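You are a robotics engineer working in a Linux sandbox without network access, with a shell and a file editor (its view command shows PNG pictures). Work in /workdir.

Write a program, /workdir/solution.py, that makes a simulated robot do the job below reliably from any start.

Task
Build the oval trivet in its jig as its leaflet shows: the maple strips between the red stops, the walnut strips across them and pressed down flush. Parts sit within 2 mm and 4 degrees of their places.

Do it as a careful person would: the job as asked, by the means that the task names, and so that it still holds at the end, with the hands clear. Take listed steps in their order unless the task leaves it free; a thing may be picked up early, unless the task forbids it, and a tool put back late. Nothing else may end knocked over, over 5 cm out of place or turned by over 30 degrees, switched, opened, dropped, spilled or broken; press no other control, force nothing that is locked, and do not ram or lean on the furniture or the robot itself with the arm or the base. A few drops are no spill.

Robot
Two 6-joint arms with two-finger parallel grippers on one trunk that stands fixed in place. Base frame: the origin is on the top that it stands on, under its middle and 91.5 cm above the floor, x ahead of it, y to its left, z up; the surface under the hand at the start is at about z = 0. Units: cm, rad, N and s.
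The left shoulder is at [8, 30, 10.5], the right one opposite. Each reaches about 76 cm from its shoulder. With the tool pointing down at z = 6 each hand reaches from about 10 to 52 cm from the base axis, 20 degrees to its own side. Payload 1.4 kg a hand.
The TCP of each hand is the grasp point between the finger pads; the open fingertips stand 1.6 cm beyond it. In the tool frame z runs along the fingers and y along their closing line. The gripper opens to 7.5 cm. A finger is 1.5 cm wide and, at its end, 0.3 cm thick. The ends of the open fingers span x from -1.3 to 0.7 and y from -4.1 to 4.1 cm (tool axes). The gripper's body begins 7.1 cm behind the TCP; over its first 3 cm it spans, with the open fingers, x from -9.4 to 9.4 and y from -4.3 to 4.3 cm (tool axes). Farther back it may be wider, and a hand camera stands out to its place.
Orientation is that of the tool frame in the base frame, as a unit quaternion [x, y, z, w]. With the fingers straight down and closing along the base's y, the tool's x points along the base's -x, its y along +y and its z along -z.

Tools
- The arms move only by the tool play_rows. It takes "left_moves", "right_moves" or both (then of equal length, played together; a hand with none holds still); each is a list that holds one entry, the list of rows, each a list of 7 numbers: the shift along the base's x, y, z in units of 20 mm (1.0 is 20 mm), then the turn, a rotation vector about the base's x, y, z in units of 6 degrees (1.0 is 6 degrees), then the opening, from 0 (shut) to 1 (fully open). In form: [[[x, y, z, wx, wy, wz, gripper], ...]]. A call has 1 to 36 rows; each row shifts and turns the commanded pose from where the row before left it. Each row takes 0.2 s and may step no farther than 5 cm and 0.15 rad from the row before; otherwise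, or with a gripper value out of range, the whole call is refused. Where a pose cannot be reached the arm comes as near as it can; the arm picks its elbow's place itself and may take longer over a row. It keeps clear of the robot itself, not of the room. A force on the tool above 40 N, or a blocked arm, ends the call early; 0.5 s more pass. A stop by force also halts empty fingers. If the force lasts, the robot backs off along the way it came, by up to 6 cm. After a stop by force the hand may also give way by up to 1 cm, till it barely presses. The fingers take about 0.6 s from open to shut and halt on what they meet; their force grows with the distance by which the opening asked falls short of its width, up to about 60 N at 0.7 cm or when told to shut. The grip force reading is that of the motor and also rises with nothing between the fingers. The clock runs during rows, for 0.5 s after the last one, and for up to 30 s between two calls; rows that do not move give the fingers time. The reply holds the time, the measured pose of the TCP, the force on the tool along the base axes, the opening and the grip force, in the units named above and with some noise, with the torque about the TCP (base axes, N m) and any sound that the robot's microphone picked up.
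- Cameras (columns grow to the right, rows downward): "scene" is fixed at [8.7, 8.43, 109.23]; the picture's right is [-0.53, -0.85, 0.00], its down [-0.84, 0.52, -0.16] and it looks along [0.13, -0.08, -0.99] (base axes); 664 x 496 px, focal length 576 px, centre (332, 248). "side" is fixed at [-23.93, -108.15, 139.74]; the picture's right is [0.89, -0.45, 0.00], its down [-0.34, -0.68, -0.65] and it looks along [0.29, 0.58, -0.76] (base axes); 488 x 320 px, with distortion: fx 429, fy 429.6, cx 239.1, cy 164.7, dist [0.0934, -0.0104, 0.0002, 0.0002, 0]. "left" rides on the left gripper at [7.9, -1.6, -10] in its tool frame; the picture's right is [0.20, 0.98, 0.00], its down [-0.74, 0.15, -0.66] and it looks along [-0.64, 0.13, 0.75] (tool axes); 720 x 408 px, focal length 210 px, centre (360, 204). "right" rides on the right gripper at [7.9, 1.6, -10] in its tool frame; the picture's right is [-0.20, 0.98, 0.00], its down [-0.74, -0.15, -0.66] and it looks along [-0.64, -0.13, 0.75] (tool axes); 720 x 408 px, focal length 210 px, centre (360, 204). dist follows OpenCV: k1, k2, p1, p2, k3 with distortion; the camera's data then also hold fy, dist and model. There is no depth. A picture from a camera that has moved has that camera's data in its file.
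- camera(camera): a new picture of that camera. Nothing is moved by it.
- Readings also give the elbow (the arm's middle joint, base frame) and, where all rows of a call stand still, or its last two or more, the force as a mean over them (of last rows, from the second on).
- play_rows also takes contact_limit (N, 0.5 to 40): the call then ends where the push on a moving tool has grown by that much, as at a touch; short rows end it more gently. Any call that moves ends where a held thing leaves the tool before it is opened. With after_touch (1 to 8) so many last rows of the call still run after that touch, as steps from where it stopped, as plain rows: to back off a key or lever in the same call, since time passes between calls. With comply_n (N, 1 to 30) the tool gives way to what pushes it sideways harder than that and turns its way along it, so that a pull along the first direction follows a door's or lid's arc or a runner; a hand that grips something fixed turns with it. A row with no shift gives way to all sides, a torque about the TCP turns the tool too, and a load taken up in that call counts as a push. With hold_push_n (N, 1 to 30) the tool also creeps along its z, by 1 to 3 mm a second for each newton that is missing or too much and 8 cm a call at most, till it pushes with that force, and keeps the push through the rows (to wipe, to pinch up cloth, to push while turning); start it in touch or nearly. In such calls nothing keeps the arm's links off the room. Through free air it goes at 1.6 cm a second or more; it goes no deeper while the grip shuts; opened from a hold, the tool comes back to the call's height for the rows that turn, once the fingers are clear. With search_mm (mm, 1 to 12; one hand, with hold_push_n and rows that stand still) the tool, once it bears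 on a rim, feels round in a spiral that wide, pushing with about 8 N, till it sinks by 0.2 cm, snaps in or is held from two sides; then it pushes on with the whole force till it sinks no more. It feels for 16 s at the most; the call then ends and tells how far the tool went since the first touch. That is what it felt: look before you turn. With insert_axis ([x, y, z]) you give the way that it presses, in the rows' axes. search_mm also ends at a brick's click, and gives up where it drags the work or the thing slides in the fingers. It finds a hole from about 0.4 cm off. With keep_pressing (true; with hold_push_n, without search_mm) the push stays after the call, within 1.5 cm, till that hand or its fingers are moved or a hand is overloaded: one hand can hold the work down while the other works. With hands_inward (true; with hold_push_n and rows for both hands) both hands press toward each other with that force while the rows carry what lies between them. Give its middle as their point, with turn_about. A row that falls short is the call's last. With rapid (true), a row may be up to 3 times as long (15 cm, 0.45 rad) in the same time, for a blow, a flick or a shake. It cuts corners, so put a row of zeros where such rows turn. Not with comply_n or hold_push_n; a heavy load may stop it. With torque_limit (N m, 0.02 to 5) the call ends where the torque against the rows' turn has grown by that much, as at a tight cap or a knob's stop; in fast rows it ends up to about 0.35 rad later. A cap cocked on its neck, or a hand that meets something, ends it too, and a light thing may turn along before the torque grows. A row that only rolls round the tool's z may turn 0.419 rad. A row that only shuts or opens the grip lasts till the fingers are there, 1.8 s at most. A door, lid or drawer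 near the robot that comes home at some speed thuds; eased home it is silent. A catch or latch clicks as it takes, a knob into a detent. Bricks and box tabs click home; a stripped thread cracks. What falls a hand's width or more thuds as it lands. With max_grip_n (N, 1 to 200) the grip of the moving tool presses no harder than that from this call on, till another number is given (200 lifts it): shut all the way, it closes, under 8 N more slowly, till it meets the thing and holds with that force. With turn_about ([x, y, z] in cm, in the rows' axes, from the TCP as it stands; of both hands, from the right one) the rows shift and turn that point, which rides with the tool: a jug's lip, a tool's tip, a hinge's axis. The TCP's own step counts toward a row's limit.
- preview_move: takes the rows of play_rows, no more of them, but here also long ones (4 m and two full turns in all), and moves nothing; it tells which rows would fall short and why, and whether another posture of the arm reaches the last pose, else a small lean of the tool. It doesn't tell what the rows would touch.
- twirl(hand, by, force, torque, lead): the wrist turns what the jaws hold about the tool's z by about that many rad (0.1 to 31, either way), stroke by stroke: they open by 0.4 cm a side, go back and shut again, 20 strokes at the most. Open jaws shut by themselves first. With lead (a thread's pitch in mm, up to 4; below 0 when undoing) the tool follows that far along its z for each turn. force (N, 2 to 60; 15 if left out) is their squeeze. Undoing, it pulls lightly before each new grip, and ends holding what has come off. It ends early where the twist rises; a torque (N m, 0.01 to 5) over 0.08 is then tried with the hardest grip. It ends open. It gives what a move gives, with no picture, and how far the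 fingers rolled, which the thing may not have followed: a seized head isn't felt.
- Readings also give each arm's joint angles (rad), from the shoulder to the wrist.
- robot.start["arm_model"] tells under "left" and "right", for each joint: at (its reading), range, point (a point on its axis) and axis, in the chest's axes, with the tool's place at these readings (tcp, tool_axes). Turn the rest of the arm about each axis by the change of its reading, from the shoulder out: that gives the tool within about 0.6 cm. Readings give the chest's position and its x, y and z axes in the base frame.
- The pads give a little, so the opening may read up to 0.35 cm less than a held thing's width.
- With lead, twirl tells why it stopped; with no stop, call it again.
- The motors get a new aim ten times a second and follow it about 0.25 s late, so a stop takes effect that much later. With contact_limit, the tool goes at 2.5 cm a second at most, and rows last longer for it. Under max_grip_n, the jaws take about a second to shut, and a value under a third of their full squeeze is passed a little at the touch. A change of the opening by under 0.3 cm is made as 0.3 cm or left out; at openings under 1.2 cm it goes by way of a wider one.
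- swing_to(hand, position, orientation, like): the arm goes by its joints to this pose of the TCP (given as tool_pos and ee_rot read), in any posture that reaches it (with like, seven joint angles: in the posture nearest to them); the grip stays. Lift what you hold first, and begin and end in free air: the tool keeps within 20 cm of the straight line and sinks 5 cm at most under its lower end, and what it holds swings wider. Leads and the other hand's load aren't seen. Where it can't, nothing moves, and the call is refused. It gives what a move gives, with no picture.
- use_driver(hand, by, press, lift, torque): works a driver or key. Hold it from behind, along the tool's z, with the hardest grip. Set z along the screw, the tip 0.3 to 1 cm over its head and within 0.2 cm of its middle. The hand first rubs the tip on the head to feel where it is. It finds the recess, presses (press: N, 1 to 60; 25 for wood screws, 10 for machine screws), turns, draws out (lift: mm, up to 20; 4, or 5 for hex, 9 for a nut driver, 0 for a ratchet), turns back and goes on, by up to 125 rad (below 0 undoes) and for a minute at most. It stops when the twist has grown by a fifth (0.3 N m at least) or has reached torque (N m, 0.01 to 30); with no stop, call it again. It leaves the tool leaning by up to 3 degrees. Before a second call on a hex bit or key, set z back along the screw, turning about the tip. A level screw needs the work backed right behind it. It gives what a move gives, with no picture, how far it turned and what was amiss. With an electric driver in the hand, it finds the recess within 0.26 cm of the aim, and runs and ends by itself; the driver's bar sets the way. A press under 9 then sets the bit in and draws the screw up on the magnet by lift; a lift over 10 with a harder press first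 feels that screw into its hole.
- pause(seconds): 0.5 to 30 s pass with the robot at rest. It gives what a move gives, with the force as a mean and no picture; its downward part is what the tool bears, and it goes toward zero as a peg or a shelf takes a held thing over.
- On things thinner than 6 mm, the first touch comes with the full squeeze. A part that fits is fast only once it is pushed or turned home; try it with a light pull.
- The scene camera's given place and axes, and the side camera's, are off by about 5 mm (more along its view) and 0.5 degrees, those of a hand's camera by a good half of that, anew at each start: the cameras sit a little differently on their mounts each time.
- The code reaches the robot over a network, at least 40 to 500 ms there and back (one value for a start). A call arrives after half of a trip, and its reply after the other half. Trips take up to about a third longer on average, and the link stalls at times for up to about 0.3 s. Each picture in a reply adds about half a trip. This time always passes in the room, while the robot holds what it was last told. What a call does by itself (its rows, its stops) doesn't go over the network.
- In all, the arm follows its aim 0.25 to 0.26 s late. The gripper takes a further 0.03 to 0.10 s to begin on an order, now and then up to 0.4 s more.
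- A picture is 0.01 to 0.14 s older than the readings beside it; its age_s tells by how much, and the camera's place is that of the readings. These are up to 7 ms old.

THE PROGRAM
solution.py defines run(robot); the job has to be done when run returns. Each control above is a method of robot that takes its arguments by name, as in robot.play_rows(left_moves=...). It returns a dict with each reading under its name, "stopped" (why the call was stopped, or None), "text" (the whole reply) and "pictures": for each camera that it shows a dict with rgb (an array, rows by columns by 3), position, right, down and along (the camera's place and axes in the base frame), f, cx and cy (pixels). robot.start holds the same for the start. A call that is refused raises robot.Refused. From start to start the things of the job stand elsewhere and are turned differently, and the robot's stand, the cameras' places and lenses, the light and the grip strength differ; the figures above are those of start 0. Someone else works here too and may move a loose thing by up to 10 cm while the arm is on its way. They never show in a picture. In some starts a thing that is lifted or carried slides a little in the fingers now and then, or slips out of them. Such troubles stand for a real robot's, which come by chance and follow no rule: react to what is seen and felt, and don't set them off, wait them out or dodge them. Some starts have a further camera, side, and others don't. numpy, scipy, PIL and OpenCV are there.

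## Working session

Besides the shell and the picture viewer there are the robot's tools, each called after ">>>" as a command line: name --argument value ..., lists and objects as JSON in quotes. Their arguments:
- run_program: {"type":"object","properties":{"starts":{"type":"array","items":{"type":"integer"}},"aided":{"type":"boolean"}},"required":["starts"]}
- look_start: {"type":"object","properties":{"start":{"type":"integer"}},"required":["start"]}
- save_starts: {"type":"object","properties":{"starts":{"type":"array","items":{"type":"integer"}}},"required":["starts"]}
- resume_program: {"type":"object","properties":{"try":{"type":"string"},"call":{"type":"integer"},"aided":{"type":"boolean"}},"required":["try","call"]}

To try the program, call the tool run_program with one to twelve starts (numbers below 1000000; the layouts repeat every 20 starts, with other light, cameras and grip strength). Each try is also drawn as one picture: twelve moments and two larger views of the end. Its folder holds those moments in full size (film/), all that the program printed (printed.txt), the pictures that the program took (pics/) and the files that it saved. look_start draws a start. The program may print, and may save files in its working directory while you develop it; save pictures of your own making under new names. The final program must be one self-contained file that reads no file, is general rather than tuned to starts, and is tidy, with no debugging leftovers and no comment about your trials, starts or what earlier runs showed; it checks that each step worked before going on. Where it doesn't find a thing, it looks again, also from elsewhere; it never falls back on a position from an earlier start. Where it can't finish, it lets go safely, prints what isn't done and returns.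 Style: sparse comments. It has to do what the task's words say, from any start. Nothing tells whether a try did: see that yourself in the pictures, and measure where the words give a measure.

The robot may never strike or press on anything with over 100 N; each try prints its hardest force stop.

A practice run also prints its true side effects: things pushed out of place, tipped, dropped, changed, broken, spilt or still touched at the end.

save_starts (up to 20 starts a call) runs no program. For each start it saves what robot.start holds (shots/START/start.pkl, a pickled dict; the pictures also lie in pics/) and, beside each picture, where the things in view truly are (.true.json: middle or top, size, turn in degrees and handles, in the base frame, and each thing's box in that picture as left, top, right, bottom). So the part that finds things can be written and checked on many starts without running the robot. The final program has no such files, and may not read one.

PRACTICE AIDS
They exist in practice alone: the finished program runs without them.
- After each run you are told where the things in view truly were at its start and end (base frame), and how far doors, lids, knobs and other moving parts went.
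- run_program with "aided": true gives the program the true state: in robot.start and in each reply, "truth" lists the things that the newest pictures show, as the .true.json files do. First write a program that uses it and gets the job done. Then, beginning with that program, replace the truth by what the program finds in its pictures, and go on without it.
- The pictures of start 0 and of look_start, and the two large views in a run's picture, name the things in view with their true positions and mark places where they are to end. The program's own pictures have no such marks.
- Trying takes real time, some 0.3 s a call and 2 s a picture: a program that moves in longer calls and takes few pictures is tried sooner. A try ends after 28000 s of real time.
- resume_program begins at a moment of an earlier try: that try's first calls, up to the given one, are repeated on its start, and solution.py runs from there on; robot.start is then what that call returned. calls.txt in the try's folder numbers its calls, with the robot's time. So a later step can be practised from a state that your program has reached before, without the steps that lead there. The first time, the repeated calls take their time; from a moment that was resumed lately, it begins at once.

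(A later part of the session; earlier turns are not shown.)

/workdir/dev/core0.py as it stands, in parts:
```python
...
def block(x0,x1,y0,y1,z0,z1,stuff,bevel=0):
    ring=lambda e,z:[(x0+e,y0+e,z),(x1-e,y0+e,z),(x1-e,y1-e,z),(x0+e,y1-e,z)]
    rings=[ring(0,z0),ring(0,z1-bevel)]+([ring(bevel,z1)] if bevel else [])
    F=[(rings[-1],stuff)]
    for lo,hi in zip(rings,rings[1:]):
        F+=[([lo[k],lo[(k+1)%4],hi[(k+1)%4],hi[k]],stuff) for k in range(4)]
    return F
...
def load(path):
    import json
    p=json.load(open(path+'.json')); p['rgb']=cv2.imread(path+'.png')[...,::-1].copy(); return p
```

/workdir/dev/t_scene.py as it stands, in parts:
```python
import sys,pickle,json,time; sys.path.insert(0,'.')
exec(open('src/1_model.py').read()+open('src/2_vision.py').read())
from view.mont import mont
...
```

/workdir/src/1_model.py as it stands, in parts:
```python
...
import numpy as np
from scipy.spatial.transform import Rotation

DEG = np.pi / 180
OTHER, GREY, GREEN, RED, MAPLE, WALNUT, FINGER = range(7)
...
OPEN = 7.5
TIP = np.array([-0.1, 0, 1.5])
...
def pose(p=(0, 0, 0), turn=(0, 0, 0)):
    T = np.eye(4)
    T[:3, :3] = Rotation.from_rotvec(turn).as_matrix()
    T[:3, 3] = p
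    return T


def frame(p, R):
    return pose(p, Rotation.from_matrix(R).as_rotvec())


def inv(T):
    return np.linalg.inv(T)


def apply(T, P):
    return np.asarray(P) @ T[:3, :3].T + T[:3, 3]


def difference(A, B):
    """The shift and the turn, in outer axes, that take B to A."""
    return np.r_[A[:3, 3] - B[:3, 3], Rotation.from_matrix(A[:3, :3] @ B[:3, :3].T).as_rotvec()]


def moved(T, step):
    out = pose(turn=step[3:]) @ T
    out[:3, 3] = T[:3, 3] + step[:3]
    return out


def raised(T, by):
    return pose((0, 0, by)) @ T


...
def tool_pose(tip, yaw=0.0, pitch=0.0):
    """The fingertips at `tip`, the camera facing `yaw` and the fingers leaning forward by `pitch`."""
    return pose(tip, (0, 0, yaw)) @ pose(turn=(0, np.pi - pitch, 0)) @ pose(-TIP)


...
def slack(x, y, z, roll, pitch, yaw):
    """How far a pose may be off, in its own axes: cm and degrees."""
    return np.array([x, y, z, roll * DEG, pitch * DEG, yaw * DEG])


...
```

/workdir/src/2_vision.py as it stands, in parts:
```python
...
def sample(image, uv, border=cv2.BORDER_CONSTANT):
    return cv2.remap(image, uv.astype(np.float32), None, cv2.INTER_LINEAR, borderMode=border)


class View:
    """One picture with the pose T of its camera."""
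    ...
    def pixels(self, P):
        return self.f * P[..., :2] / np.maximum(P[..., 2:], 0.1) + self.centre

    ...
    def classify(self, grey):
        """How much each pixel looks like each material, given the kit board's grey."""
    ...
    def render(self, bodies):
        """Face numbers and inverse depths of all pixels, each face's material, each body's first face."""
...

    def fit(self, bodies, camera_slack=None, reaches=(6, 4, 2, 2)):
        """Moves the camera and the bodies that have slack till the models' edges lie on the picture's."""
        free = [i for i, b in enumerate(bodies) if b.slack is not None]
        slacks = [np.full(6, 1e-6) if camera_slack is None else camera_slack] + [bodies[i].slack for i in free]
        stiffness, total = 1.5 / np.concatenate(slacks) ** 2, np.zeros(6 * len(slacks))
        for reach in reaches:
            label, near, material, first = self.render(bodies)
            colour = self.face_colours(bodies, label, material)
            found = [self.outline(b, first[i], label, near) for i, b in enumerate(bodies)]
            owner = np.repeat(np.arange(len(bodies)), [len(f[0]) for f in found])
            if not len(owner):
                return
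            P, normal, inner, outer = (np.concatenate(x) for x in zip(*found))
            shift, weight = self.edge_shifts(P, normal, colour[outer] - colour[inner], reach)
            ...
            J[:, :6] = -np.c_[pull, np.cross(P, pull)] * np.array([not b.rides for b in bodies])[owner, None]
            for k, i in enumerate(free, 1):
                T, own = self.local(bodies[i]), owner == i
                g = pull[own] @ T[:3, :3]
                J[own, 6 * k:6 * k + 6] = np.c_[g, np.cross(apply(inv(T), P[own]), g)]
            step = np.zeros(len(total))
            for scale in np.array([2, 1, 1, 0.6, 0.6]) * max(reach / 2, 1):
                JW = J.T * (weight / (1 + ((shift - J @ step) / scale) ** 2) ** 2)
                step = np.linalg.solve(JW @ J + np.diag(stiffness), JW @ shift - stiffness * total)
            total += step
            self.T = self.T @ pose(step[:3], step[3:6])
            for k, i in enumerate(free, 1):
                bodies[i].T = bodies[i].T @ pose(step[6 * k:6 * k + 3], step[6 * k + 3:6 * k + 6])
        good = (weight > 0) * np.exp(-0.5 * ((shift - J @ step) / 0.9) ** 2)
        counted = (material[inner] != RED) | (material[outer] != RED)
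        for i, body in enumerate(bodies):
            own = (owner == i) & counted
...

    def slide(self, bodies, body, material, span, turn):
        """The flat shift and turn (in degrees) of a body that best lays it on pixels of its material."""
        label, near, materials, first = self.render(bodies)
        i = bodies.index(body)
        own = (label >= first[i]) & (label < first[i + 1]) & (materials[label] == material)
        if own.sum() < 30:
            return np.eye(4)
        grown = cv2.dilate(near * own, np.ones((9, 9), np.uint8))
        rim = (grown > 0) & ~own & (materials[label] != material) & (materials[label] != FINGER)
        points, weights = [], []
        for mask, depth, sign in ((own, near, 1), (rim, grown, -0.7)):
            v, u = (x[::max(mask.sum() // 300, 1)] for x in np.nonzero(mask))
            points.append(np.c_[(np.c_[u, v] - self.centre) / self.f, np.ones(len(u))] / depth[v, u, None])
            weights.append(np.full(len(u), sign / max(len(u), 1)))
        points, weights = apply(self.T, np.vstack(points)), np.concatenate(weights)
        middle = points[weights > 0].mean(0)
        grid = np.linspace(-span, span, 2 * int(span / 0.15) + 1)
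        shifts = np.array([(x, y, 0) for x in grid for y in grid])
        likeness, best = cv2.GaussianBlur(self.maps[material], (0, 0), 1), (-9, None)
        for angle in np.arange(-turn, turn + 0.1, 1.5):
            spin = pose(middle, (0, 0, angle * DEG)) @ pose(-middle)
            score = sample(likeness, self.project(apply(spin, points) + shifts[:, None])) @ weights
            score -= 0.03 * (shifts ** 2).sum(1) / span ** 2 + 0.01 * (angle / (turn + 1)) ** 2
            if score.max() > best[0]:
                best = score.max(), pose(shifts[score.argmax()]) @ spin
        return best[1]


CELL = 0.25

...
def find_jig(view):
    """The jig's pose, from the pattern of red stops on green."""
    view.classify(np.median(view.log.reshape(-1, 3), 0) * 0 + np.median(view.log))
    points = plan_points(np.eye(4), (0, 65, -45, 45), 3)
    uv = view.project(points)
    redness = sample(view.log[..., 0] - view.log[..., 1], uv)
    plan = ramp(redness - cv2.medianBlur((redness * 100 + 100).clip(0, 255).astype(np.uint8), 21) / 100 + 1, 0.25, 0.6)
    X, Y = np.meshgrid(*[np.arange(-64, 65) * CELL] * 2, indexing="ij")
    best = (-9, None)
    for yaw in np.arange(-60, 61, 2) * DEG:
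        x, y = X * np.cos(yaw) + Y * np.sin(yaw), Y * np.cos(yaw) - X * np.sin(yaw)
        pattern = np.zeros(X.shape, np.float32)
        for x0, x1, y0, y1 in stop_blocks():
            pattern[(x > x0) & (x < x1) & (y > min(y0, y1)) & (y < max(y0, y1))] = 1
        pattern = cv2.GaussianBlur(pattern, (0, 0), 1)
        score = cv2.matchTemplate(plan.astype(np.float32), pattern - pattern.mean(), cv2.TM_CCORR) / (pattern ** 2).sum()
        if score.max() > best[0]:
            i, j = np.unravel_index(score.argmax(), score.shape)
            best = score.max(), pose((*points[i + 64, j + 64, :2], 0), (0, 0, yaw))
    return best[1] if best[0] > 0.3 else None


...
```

View /workdir/view/r.png

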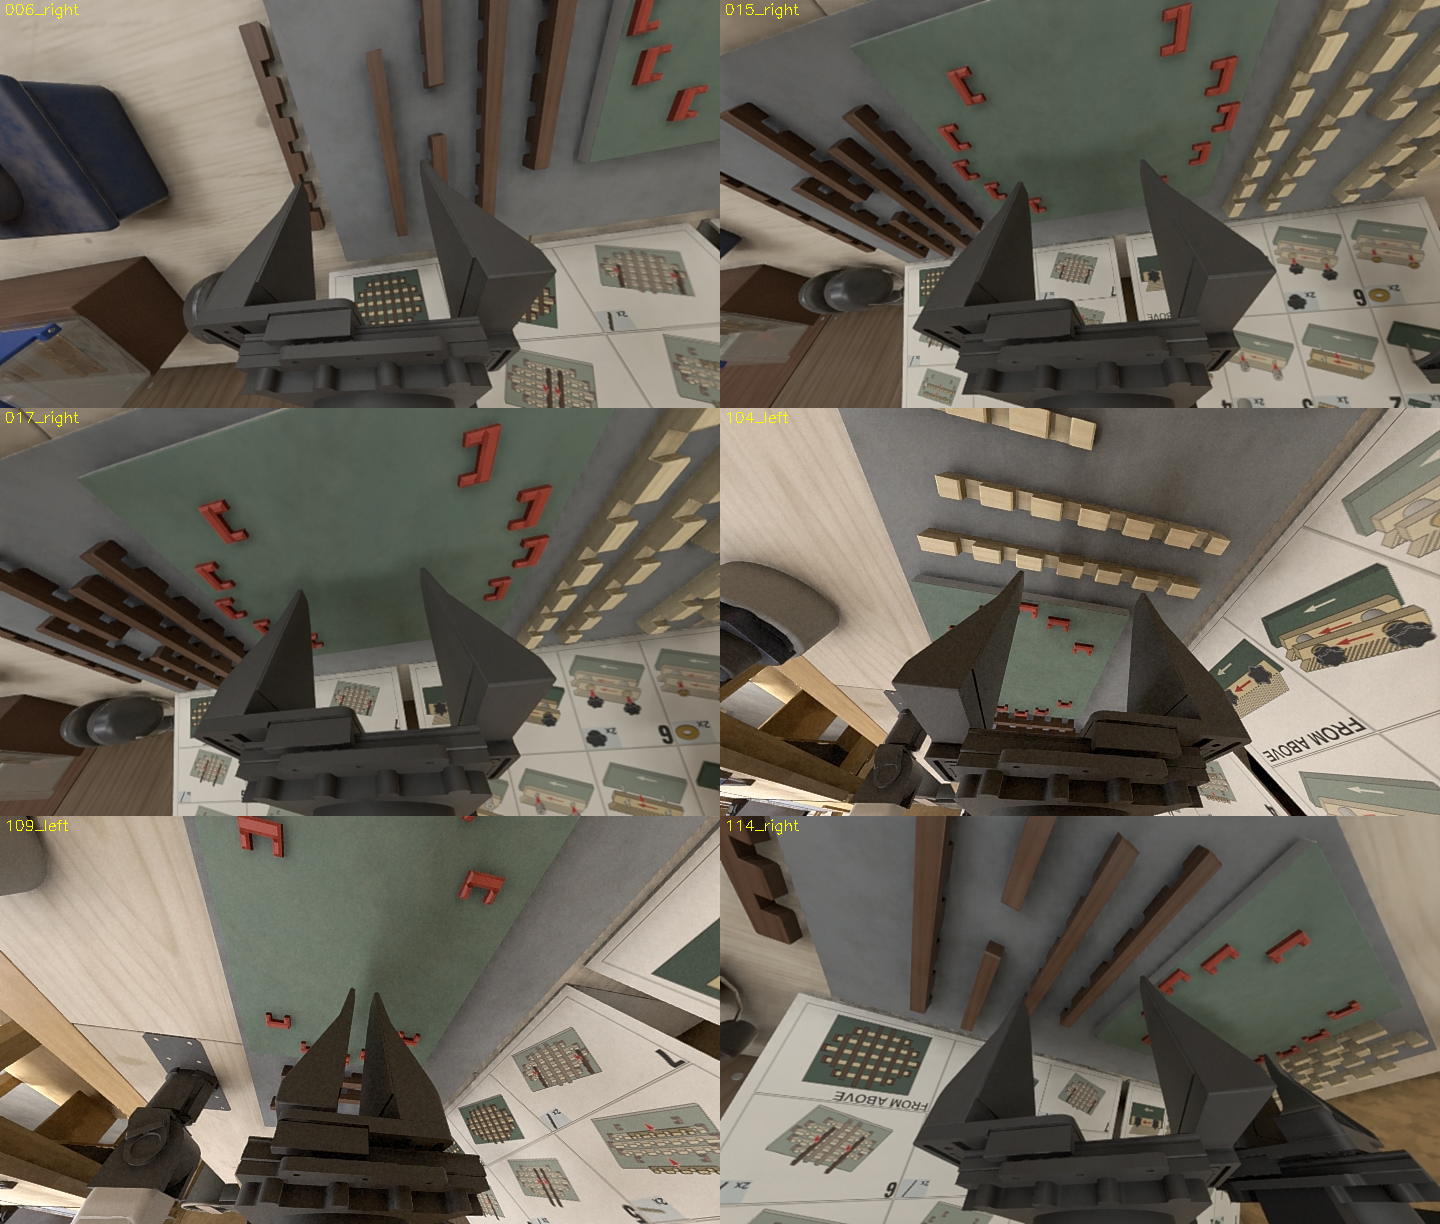

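```bash
cd /workdir; df -h . | tail -1; python3 - <<'E'
import re
s=open('src/1_model.py').read()
s=s.replace("    T[:3, :3] = Rotation.from_rotvec(turn).as_matrix()\n","    T[:3, :3] = cv2.Rodrigues(np.array(turn, float))[0]\n")
open('src/1_model.py','w').write(s)
E
cat > src/3_arm.py <<'E'
# ---------------------------------------------------------------- arms

JOINTS = [0, 1, 3, 4, 5, 6]


class Chain:
    """An arm's kinematics."""

    def __init__(self, start, side):
        model = {key: np.array(value) for key, value in start["arm_model"][side].items()}
        chest = frame(start["chest position"], np.array(start["chest axes"]).T)
        self.zero, self.limits = model["at"][JOINTS], model["range"][JOINTS]
        self.points, self.axes = apply(chest, model["point"][JOINTS]), model["axis"][JOINTS] @ chest[:3, :3].T
        self.axes /= np.linalg.norm(self.axes, axis=1, keepdims=True)
        self.tool = chest @ frame(model["tcp"], model["tool_axes"].T)

    def forward(self, q):
        """The tool's pose, its Jacobian and the joints' places."""
        T, points, axes = np.eye(4), [], []
        for point, axis, angle in zip(self.points, self.axes, q - self.zero):
            points.append(apply(T, point))
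            axes.append(T[:3, :3] @ axis)
            turn = pose(turn=axis * angle)
            turn[:3, 3] = point - turn[:3, :3] @ point
            T = T @ turn
        T = T @ self.tool
        return T, np.c_[np.cross(axes, T[:3, 3] - np.array(points)), axes].T, np.array(points)

    def solve(self, T):
        """Joint angles for a pose, and how far they stay inside their limits."""
        q, weight = self.zero.copy(), np.array([1, 1, 1, 20, 20, 20])
        q[0] += self.axes[0, 2] * np.arctan2(*(T[:2, 3] - self.points[0, :2])[::-1])
        for _ in range(25):
            at, J, _ = self.forward(q)
            error, J = difference(T, at) * weight, J * weight[:, None]
            if np.abs(error).max() < 0.02:
                return q, min((q - self.limits[:, 0]).min(), (self.limits[:, 1] - q).min())
            step = np.linalg.solve(J.T @ J + 0.5 * np.eye(6), J.T @ error)
            q = q + step / max(1, np.abs(step).max() / 0.6)
        return q, -1.0
E
cat > dev/t_reach.py <<'E'
import sys,pickle,time; sys.path.insert(0,'.')
exec(open('src/1_model.py').read()+open('src/2_vision.py').read()+open('src/3_arm.py').read())
d=pickle.load(open('shots/1/start.pkl','rb'))
C={s:Chain(d,s) for s in ('left','right')}
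t=time.time()
for name,side,tip,yaw in [('maple far','left',(39.3,-10+3.4,6),-90),('maple far0','left',(39.3,-10,6),-90),('maple mid','left',(35.9,-10+3.4,6),-90),('maple 27','left',(34.3,-5,6),-90),
   ('wal 5','right',(32.5-1.7,13.5,6),0),('wal 5b','right',(32.5-4.7,13.5,6),0),('wal 5m','right',(32.5-1.7,10.1,6),0),('wal 5m','right',(32.5-5.1,10.1,6),0),('wal 0','right',(32.5-1.7,8.5,6),0),('wal -5','right',(27.5-1.7,3.5,6),0),
   ('near','right',(21.8,-31,2),0),('near','right',(21.8,-31,8),0),('near','right',(25.2,-31,2),0),('near l','left',(23.8,21,2),0),('wal left','left',(30.8,-11.7,6),0)]:
    out=[]
    for p in (0,10,20,30):
        q,m=C[side].solve(tool_pose(tip,yaw*DEG,p*DEG)); out.append(f"{m/DEG:5.1f}({np.minimum(q-C[side].limits[:,0],C[side].limits[:,1]-q).argmin()})")
    print(name,tip,*out)
print((time.time()-t)/60)
E
python3 dev/t_reach.py
```

```text
/dev/vda        252G  1.7G   80G   2% /
maple far (39.3, -6.6, 6) -57.3(3) -57.3(3)  20.0(3)  35.5(3)
maple far0 (39.3, -10, 6) -57.3(3) -57.3(3)  11.4(3)  32.4(3)
maple mid (35.9, -6.6, 6) -57.3(3)   9.3(3)  26.0(3)  40.3(3)
maple 27 (34.3, -5, 6)  -3.3(3)  15.4(3)  29.7(3)  42.9(3)
wal 5 (30.8, 13.5, 6) -57.3(3) -57.3(3)   8.5(3)  20.4(3)
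wal 5b (27.8, 13.5, 6) -57.3(3)  -1.5(3)  11.7(3)  20.7(3)
wal 5m (30.8, 10.1, 6) -57.3(3)   6.9(3)  18.2(3)  27.7(3)
wal 5m (27.4, 10.1, 6)   0.6(3)  11.3(3)  19.8(3)  27.2(3)
wal 0 (30.8, 8.5, 6)  -2.4(3)  11.2(3)  21.3(3)  30.4(3)
wal -5 (25.8, 3.5, 6)  14.7(3)  22.1(3)  28.8(3)  35.1(3)
near (21.8, -31, 2)  32.1(3)  31.9(2)  25.0(2)  18.5(2)
near (21.8, -31, 8)  17.2(3)  22.5(3)  27.2(3)  31.3(3)
near (25.2, -31, 2)  33.4(3)  37.5(2)  29.5(2)  21.5(2)
near l (23.8, 21, 2)  33.4(3)  38.8(2)  31.6(2)  24.5(2)
wal left (30.8, -11.7, 6) -57.3(3)   0.5(3)  14.4(3)  24.6(3)
0.0020240386327107745
```

```bash
cd /workdir; python3 - <<'E'
s=open('src/2_vision.py').read()
a=s.index("    def slide(self"); b=s.index("CELL = 0.25")
s=s[:a]+'''    def search(self, bodies, chosen, T, spread):
        """The motion, drawn from a spread about frame T, that best lays the chosen bodies on their colours."""
        label, near, material, first = self.render(bodies)
        mine = np.repeat([False] + [b in chosen for b in bodies], np.diff([0] + first))
        clouds = []
        for kind, likeness in self.maps.items():
            own = (mine & (material == kind))[label]
            if own.sum() < 60:
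                continue
            grown = cv2.dilate(near * own, np.ones((13, 13), np.uint8))
            rim = (grown > 0) & (material[label] != kind) & (material[label] != FINGER)
            points, weights = [], []
            for mask, depth, sign in ((own, near, 1), (rim, grown, -0.7)):
                v, u = (x[::mask.sum() // 200 + 1] for x in np.nonzero(mask))
                points.append(np.c_[(np.c_[u, v] - self.centre) / self.f, np.ones(len(u))] / depth[v, u, None])
                weights.append(np.full(len(u), sign / max(len(u), 1)))
            clouds.append((likeness, apply(inv(T) @ self.T, np.vstack(points)), np.concatenate(weights)))
        random, mean, cloud = np.random.default_rng(0), np.zeros(6), spread
        for blur in (6, 4, 3, 2, 1.5, 1, 1):
            steps = random.multivariate_normal(mean, cloud, 400)
            score = -0.004 * (steps @ inv(spread) * steps).sum(1)
            for likeness, P, weights in clouds:
                Q = apply(inv(self.T) @ T, P + steps[:, None, :3] + np.cross(steps[:, None, 3:], P))
                score += sample(cv2.GaussianBlur(likeness, (0, 0), blur), self.pixels(Q)) @ weights
            best = steps[np.argsort(-score)[:30]]
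            mean, cloud = best.mean(0), 1.3 * np.cov(best.T) + 0.002 * spread
        return T @ pose(mean[:3], mean[3:]) @ inv(T)


'''+s[b:]
s=s.replace("    view.classify(np.median(view.log.reshape(-1, 3), 0) * 0 + np.median(view.log))\n","")
s=s.replace("def fit(self, bodies, camera_slack=None, reaches=(6, 4, 2, 2)):","def fit(self, bodies, camera_slack=FIXED, reaches=(6, 4, 2, 2)):")
s=s.replace('''        slacks = [np.full(6, 1e-6) if camera_slack is None else camera_slack] + [bodies[i].slack for i in free]
        stiffness, total = 1.5 / np.concatenate(slacks) ** 2, np.zeros(6 * len(slacks))
''','''        stiffness = 1.5 * block_diag(inv(camera_slack), *(inv(bodies[i].slack) for i in free))
        total = np.zeros(len(stiffness))
''')
s=s.replace("step = np.linalg.solve(JW @ J + np.diag(stiffness), JW @ shift - stiffness * total)","step = np.linalg.solve(JW @ J + stiffness, JW @ shift - stiffness @ total)")
open('src/2_vision.py','w').write(s)

s=open('src/1_model.py').read()
s=s.replace("from scipy.spatial.transform import Rotation","from scipy.linalg import block_diag\nfrom scipy.spatial.transform import Rotation")
s=s.replace('''    """How far a pose may be off, in its own axes: cm and degrees."""
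    return np.array([x, y, z, roll * DEG, pitch * DEG, yaw * DEG])
''','''    """The covariance of a pose that may be off by so many cm and degrees in its own axes."""
    return np.diag([x, y, z, roll * DEG, pitch * DEG, yaw * DEG]) ** 2


FIXED = slack(*[1e-4] * 6)
''')
s=s.replace('''def raised(T, by):''','''def leverage(r):
    """Takes a small shift and turn at one point to those at a point r from it."""
    return np.block([[np.eye(3), np.cross(np.eye(3), r).T], [np.zeros((3, 3)), np.eye(3)]])


def raised(T, by):''')
open('src/1_model.py','w').write(s)

s=open('src/3_arm.py').read()
s=s.replace('''    def solve(self, T):
        """Joint angles for a pose, and how far they stay inside their limits."""
        q, weight = self.zero.copy(), np.array([1, 1, 1, 20, 20, 20])
        q[0] += self.axes[0, 2] * np.arctan2(*(T[:2, 3] - self.points[0, :2])[::-1])
''','''    def bearing(self, p):
        return np.arctan2(p[1] - self.points[0, 1], p[0] - self.points[0, 0])

    def solve(self, T):
        """Joint angles for a pose, and how far they stay inside their limits."""
        q, weight = self.zero.copy(), np.array([1, 1, 1, 20, 20, 20])
        q[0] = self.axes[0, 2] * self.bearing(T[:3, 3])
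''')
s+='''

class Bias:
    """Learns how far the tool truly is from its readings, as a Gaussian process over the joint angles."""

    def __init__(self, chain):
        self.chain, self.seen, self.errors = chain, [], []

    def features(self, T):
        q = self.chain.solve(T)[0]
        J = self.chain.forward(q)[1]
        world = leverage(T[:3, 3] - (30, 0, 0)) @ np.sqrt(slack(1.2, 1.2, 0.4, 0.4, 0.4, 0.7))
        tool = block_diag(T[:3, :3], T[:3, :3]) @ np.sqrt(slack(0.2, 0.2, 0.2, 0.4, 0.4, 0.4))
        return q, np.c_[J * 1.8 * DEG, world, tool], np.c_[J * 0.4 * DEG, np.eye(6, 3) * 0.1]

    @staticmethod
    def kernel(rows, columns):
        (p, A, a), (q, B, b) = (map(np.array, zip(*side)) for side in (rows, columns))
        alike = np.exp(-((p[:, None] - q) ** 2).sum(2) / 0.7)
        return np.vstack(A) @ np.vstack(B).T + np.vstack(a) @ np.vstack(b).T * np.kron(alike, np.ones((6, 6)))

    @staticmethod
    def play(features):
        return 0.15 * features[2] @ features[2].T

    def learn(self, reading, true):
        here = self.features(reading)
        keep = [i for i, old in enumerate(self.seen) if np.abs(old[0] - here[0]).max() > 0.04][-50:]
        self.seen = [self.seen[i] for i in keep] + [here]
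        self.errors = [self.errors[i] for i in keep] + [difference(true, reading)]
        self.weights = inv(self.kernel(self.seen, self.seen) + block_diag(*map(self.play, self.seen)))

    def predict(self, reading):
        """The shift and turn from the read pose to the true one, and their covariance."""
        here = self.features(reading)
        spread = self.kernel([here], [here]) + 2 * self.play(here)
        if not self.seen:
            return np.zeros(6), spread
        k = self.kernel([here], self.seen)
        k[:, -6:] += self.play(self.seen[-1]) * np.exp(-((here[0] - self.seen[-1][0]) ** 2).sum() / 0.05)
        return k @ self.weights @ np.concatenate(self.errors), spread - k @ self.weights @ k.T


class Arm:
    """Moves one hand through true poses. T is the best guess of the tool's true pose."""

    def __init__(self, robot, side):
        self.robot, self.side = robot, side
        self.chain = Chain(robot.start, side)
        self.bias = Bias(self.chain)
        self.read(robot.start)
        self.sent, self.lead, self.opening = self.reading, np.zeros(6), OPEN
        self.given_mount = self.mount = inv(self.reading) @ View(robot.start["pictures"][side]).T
        self.grey = self.held = self.hold = None

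    def read(self, reply):
        self.reading = frame(reply[self.side + "_tool_pos"], Rotation.from_quat(reply[self.side + "_ee_rot"]).as_matrix())
        self.width = reply[self.side + "_grip_width"]
        self.T = moved(self.reading, self.bias.predict(self.reading)[0])
        self.force = np.array(reply[self.side + "_ft_force"])  #dev

    @property
    def tip(self):
        return apply(self.T, TIP)

    @property
    def lag(self):
        """How far the tool is held back from its command, beyond what it trails in free air."""
        return difference(self.sent, self.reading) - self.lead

    def to_reading(self, T):
        guess = moved(T, -difference(self.T, self.reading))
        return moved(T, -self.bias.predict(guess)[0])

    def reach(self, T):
        """The least room, in rad, that any joint has left at a true pose."""
        return self.chain.solve(moved(T, -difference(self.T, self.reading)))[1]

    def move(self, *path, opening=None, stride=3.0, wait=0, touching=False, **options):
        """Goes through the poses in rows of at most `stride` cm. False if it was stopped or fell short."""
        self.opening = self.opening if opening is None else opening
        steps, at = [], self.sent
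        for T in path:
            goal = moved(self.to_reading(T), self.lead)
            step, at = difference(goal, at), goal
            count = int(max(np.linalg.norm(step[:3]) / stride, np.linalg.norm(step[3:]) / min(stride / 20, 0.14))) + 1
            steps += [step / count] * count
        steps += [np.zeros(6)] * wait
        for first in range(0, len(steps), 36):
            part = steps[first:first + 36]
            rows = [[*map(float, step / ([2] * 3 + [6 * DEG] * 3)), self.opening / OPEN] for step in part]
            reply = self.robot.play_rows(**{self.side + "_moves": [rows]}, **options)
            self.read(reply)
            if reply["stopped"] or "out of reach" in reply["text"]:
                note("STOPPED", self.side, reply["stopped"], reply["text"][:200].replace("\\n", " | "))  #dev
                self.sent = moved(self.reading, self.lead)
                return False
            for step in part:
                self.sent = moved(self.sent, step)
        if not touching:
            self.lead = difference(self.sent, self.reading)
        return True

    def grip(self, opening, **options):
        return self.move(opening=opening, wait=3, touching=True, **options)

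    def view(self):
        """A picture of the hand camera at its likeliest pose, and the covariance of that pose."""
        view = View(self.robot.camera(camera=self.side)["pictures"][self.side], rows=270)
        self.reading = view.T @ inv(self.given_mount)
        error, spread = self.bias.predict(self.reading)
        self.T = moved(self.reading, error)
        view.T = self.T @ self.mount
        A = block_diag(view.T[:3, :3], view.T[:3, :3]).T @ leverage(view.T[:3, 3] - self.T[:3, 3])
        return view, A @ spread @ A.T

    def learn(self, view):
        self.T = view.T @ inv(self.mount)
        self.bias.learn(self.reading, self.T)


'''
open('src/3_arm.py','w').write(s)
E
python3 - <<'E'
import sys; sys.path.insert(0,'/workdir')
import os; os.chdir('/workdir')
exec(open('src/1_model.py').read())
r=np.array([1.,2,3]); w=np.array([.1,.2,-.3])
print(leverage(r)@np.r_[0,0,0,w], np.cross(w,r))
E
sed -n 1,200p dev/core0.py | grep -n "def " ; cat dev/fing2.py | head -40
```

```text
[ 1.2 -0.6  0.   0.1  0.2 -0.3] [ 1.2 -0.6  0. ]
4:def pose(R=None,p=(0,0,0)):
8:def turn(v): return Rot.from_rotvec(v).as_matrix()
9:def inv(T): return pose(T[:3,:3].T,-T[:3,:3].T@T[:3,3])
10:def apply(T,P): return P@T[:3,:3].T+T[:3,3]
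13:    def __init__(s,faces):
22:def block(x0,x1,y0,y1,z0,z1,stuff,bevel=0):
32:def jig(g):
41:def board(g): return Shape(block(-12,19,-38,38,0,1.2,GREY))
42:def strip(L,n,stuff,g):
57:    def __init__(s,p):
64:    def px(s,P): return s.f*P[...,:2]/P[...,2:]+s.c
65:    def render(s,bodies):
86:    def edges(s,bodies,reach,step=4):
92:        def mean(g,prior,k):
130:def clip(P):
136:def jac(view,P,nor,centre):
139:def solve(J,r,w,scale,H0=None,b0=None):
145:def moved(x,c):
147:def draw(view,E,zoom=2):
152:def load(path):
import sys,pickle; sys.path.insert(0,'.')
from dev.core0 import *
from view.mont import mont
F0=dict(z0=1.6,n0=.3,f0=-.9,t0=.25,z1=-1.,n1=.4,t1=.65,n2=.55,f2=-5.8,t2=2.5,y2=0.0)
def fingers(g,w):
    z2=-5.6; f1=g['f0']+(g['f2']-g['f0'])*(g['z0']-g['z1'])/(g['z0']-z2); y1=g['y2']*(g['z0']-g['z1'])/(g['z0']-z2)
    F=[]
    for s in (1,-1):
        R=[]
        for z,n,f,t,y in ((z2,g['n2'],g['f2'],g['t2'],g['y2']),(g['z1'],g['n1'],f1,g['t1'],y1),(g['z0'],g['n0'],g['f0'],g['t0'],0)):
            a,b=sorted((s*(w/2+y),s*(w/2+t))); R.append([(f,a,z),(n,a,z),(n,b,z),(f,b,z)])
        F.append((R[-1],GREY))
        for lo,hi in zip(R,R[1:]): F+=[([lo[k],lo[(k+1)%4],hi[(k+1)%4],hi[k]],GREY) for k in range(4)]
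    return Shape(F)
def nominal(h):
    s=1 if h=='right' else -1
    R=np.array([[-.2023*s,-.7385,-.6431],[.9793,-.1523*s,-.1332*s],[0,-.6568,.7541]])
    return pose(Rot.from_matrix(R).as_matrix(),(7.865,1.625*s,-9.95))
sets=[]
for s in range(20):
    d=pickle.load(open(f'shots/{s}/start.pkl','rb'))
    for h in ('left','right'):
        L=[(d['pictures'][h],7.5)]
        if s==2: L+=[(load(f'runs/005_start2/pics/{n:03d}_{h}'),w) for n,w in zip((6,8,10) if h=='right' else (18,21,23),(5.29,3,1.18))]+[(load(f'runs/005_start2/pics/{n:03d}_{h}'),1.18) for n in ((85,) if h=='right' else (30,))]
        if s==1: L+=[(load(f'runs/004_start1/pics/{n:03d}_{h}'),w) for n,w in (((9,7.5),(93,7.5)) if h=='right' else ((109,1.2),(104,7.5)))]
        V=[]
        for p,w in L:
            v=View(p); v.hidden[275:]=True; V.append((v,w))
        sets.append([h,V,inv(nominal(h)),np.zeros(6)])
g=dict(F0); keys=list(g); keys.remove('z0') if 0 else None
P0=np.diag([1/.3**2]*3+[1/np.radians(.3)**2]*3)*.5
for R in (12,8,5,3,3,2,2):
    H=np.eye(len(keys))*5; b=np.zeros(len(keys)); keep=[]
    for S in sets:
        h,V,C,tot=S; Js=[];rs=[];ws=[]
        for v,w in V:
            E=v.edges([(fingers(g,w),C)],R,step=3); Jc=jac(v,E['P'],E['nor'],0); J=np.zeros((len(Jc),len(keys)))
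            for k,key in enumerate(keys):
                sh=fingers({**g,key:g[key]+.01},w); e=E['e']; P=apply(C,sh.a[e]+E['t'][:,None]*(sh.b[e]-sh.a[e])); J[:,k]=((P-E['P'])*Jc[:,:3]).sum(1)/.01
            Js.append(np.c_[J,Jc]);rs.append(E['shift']);ws.append(E['w'])
```

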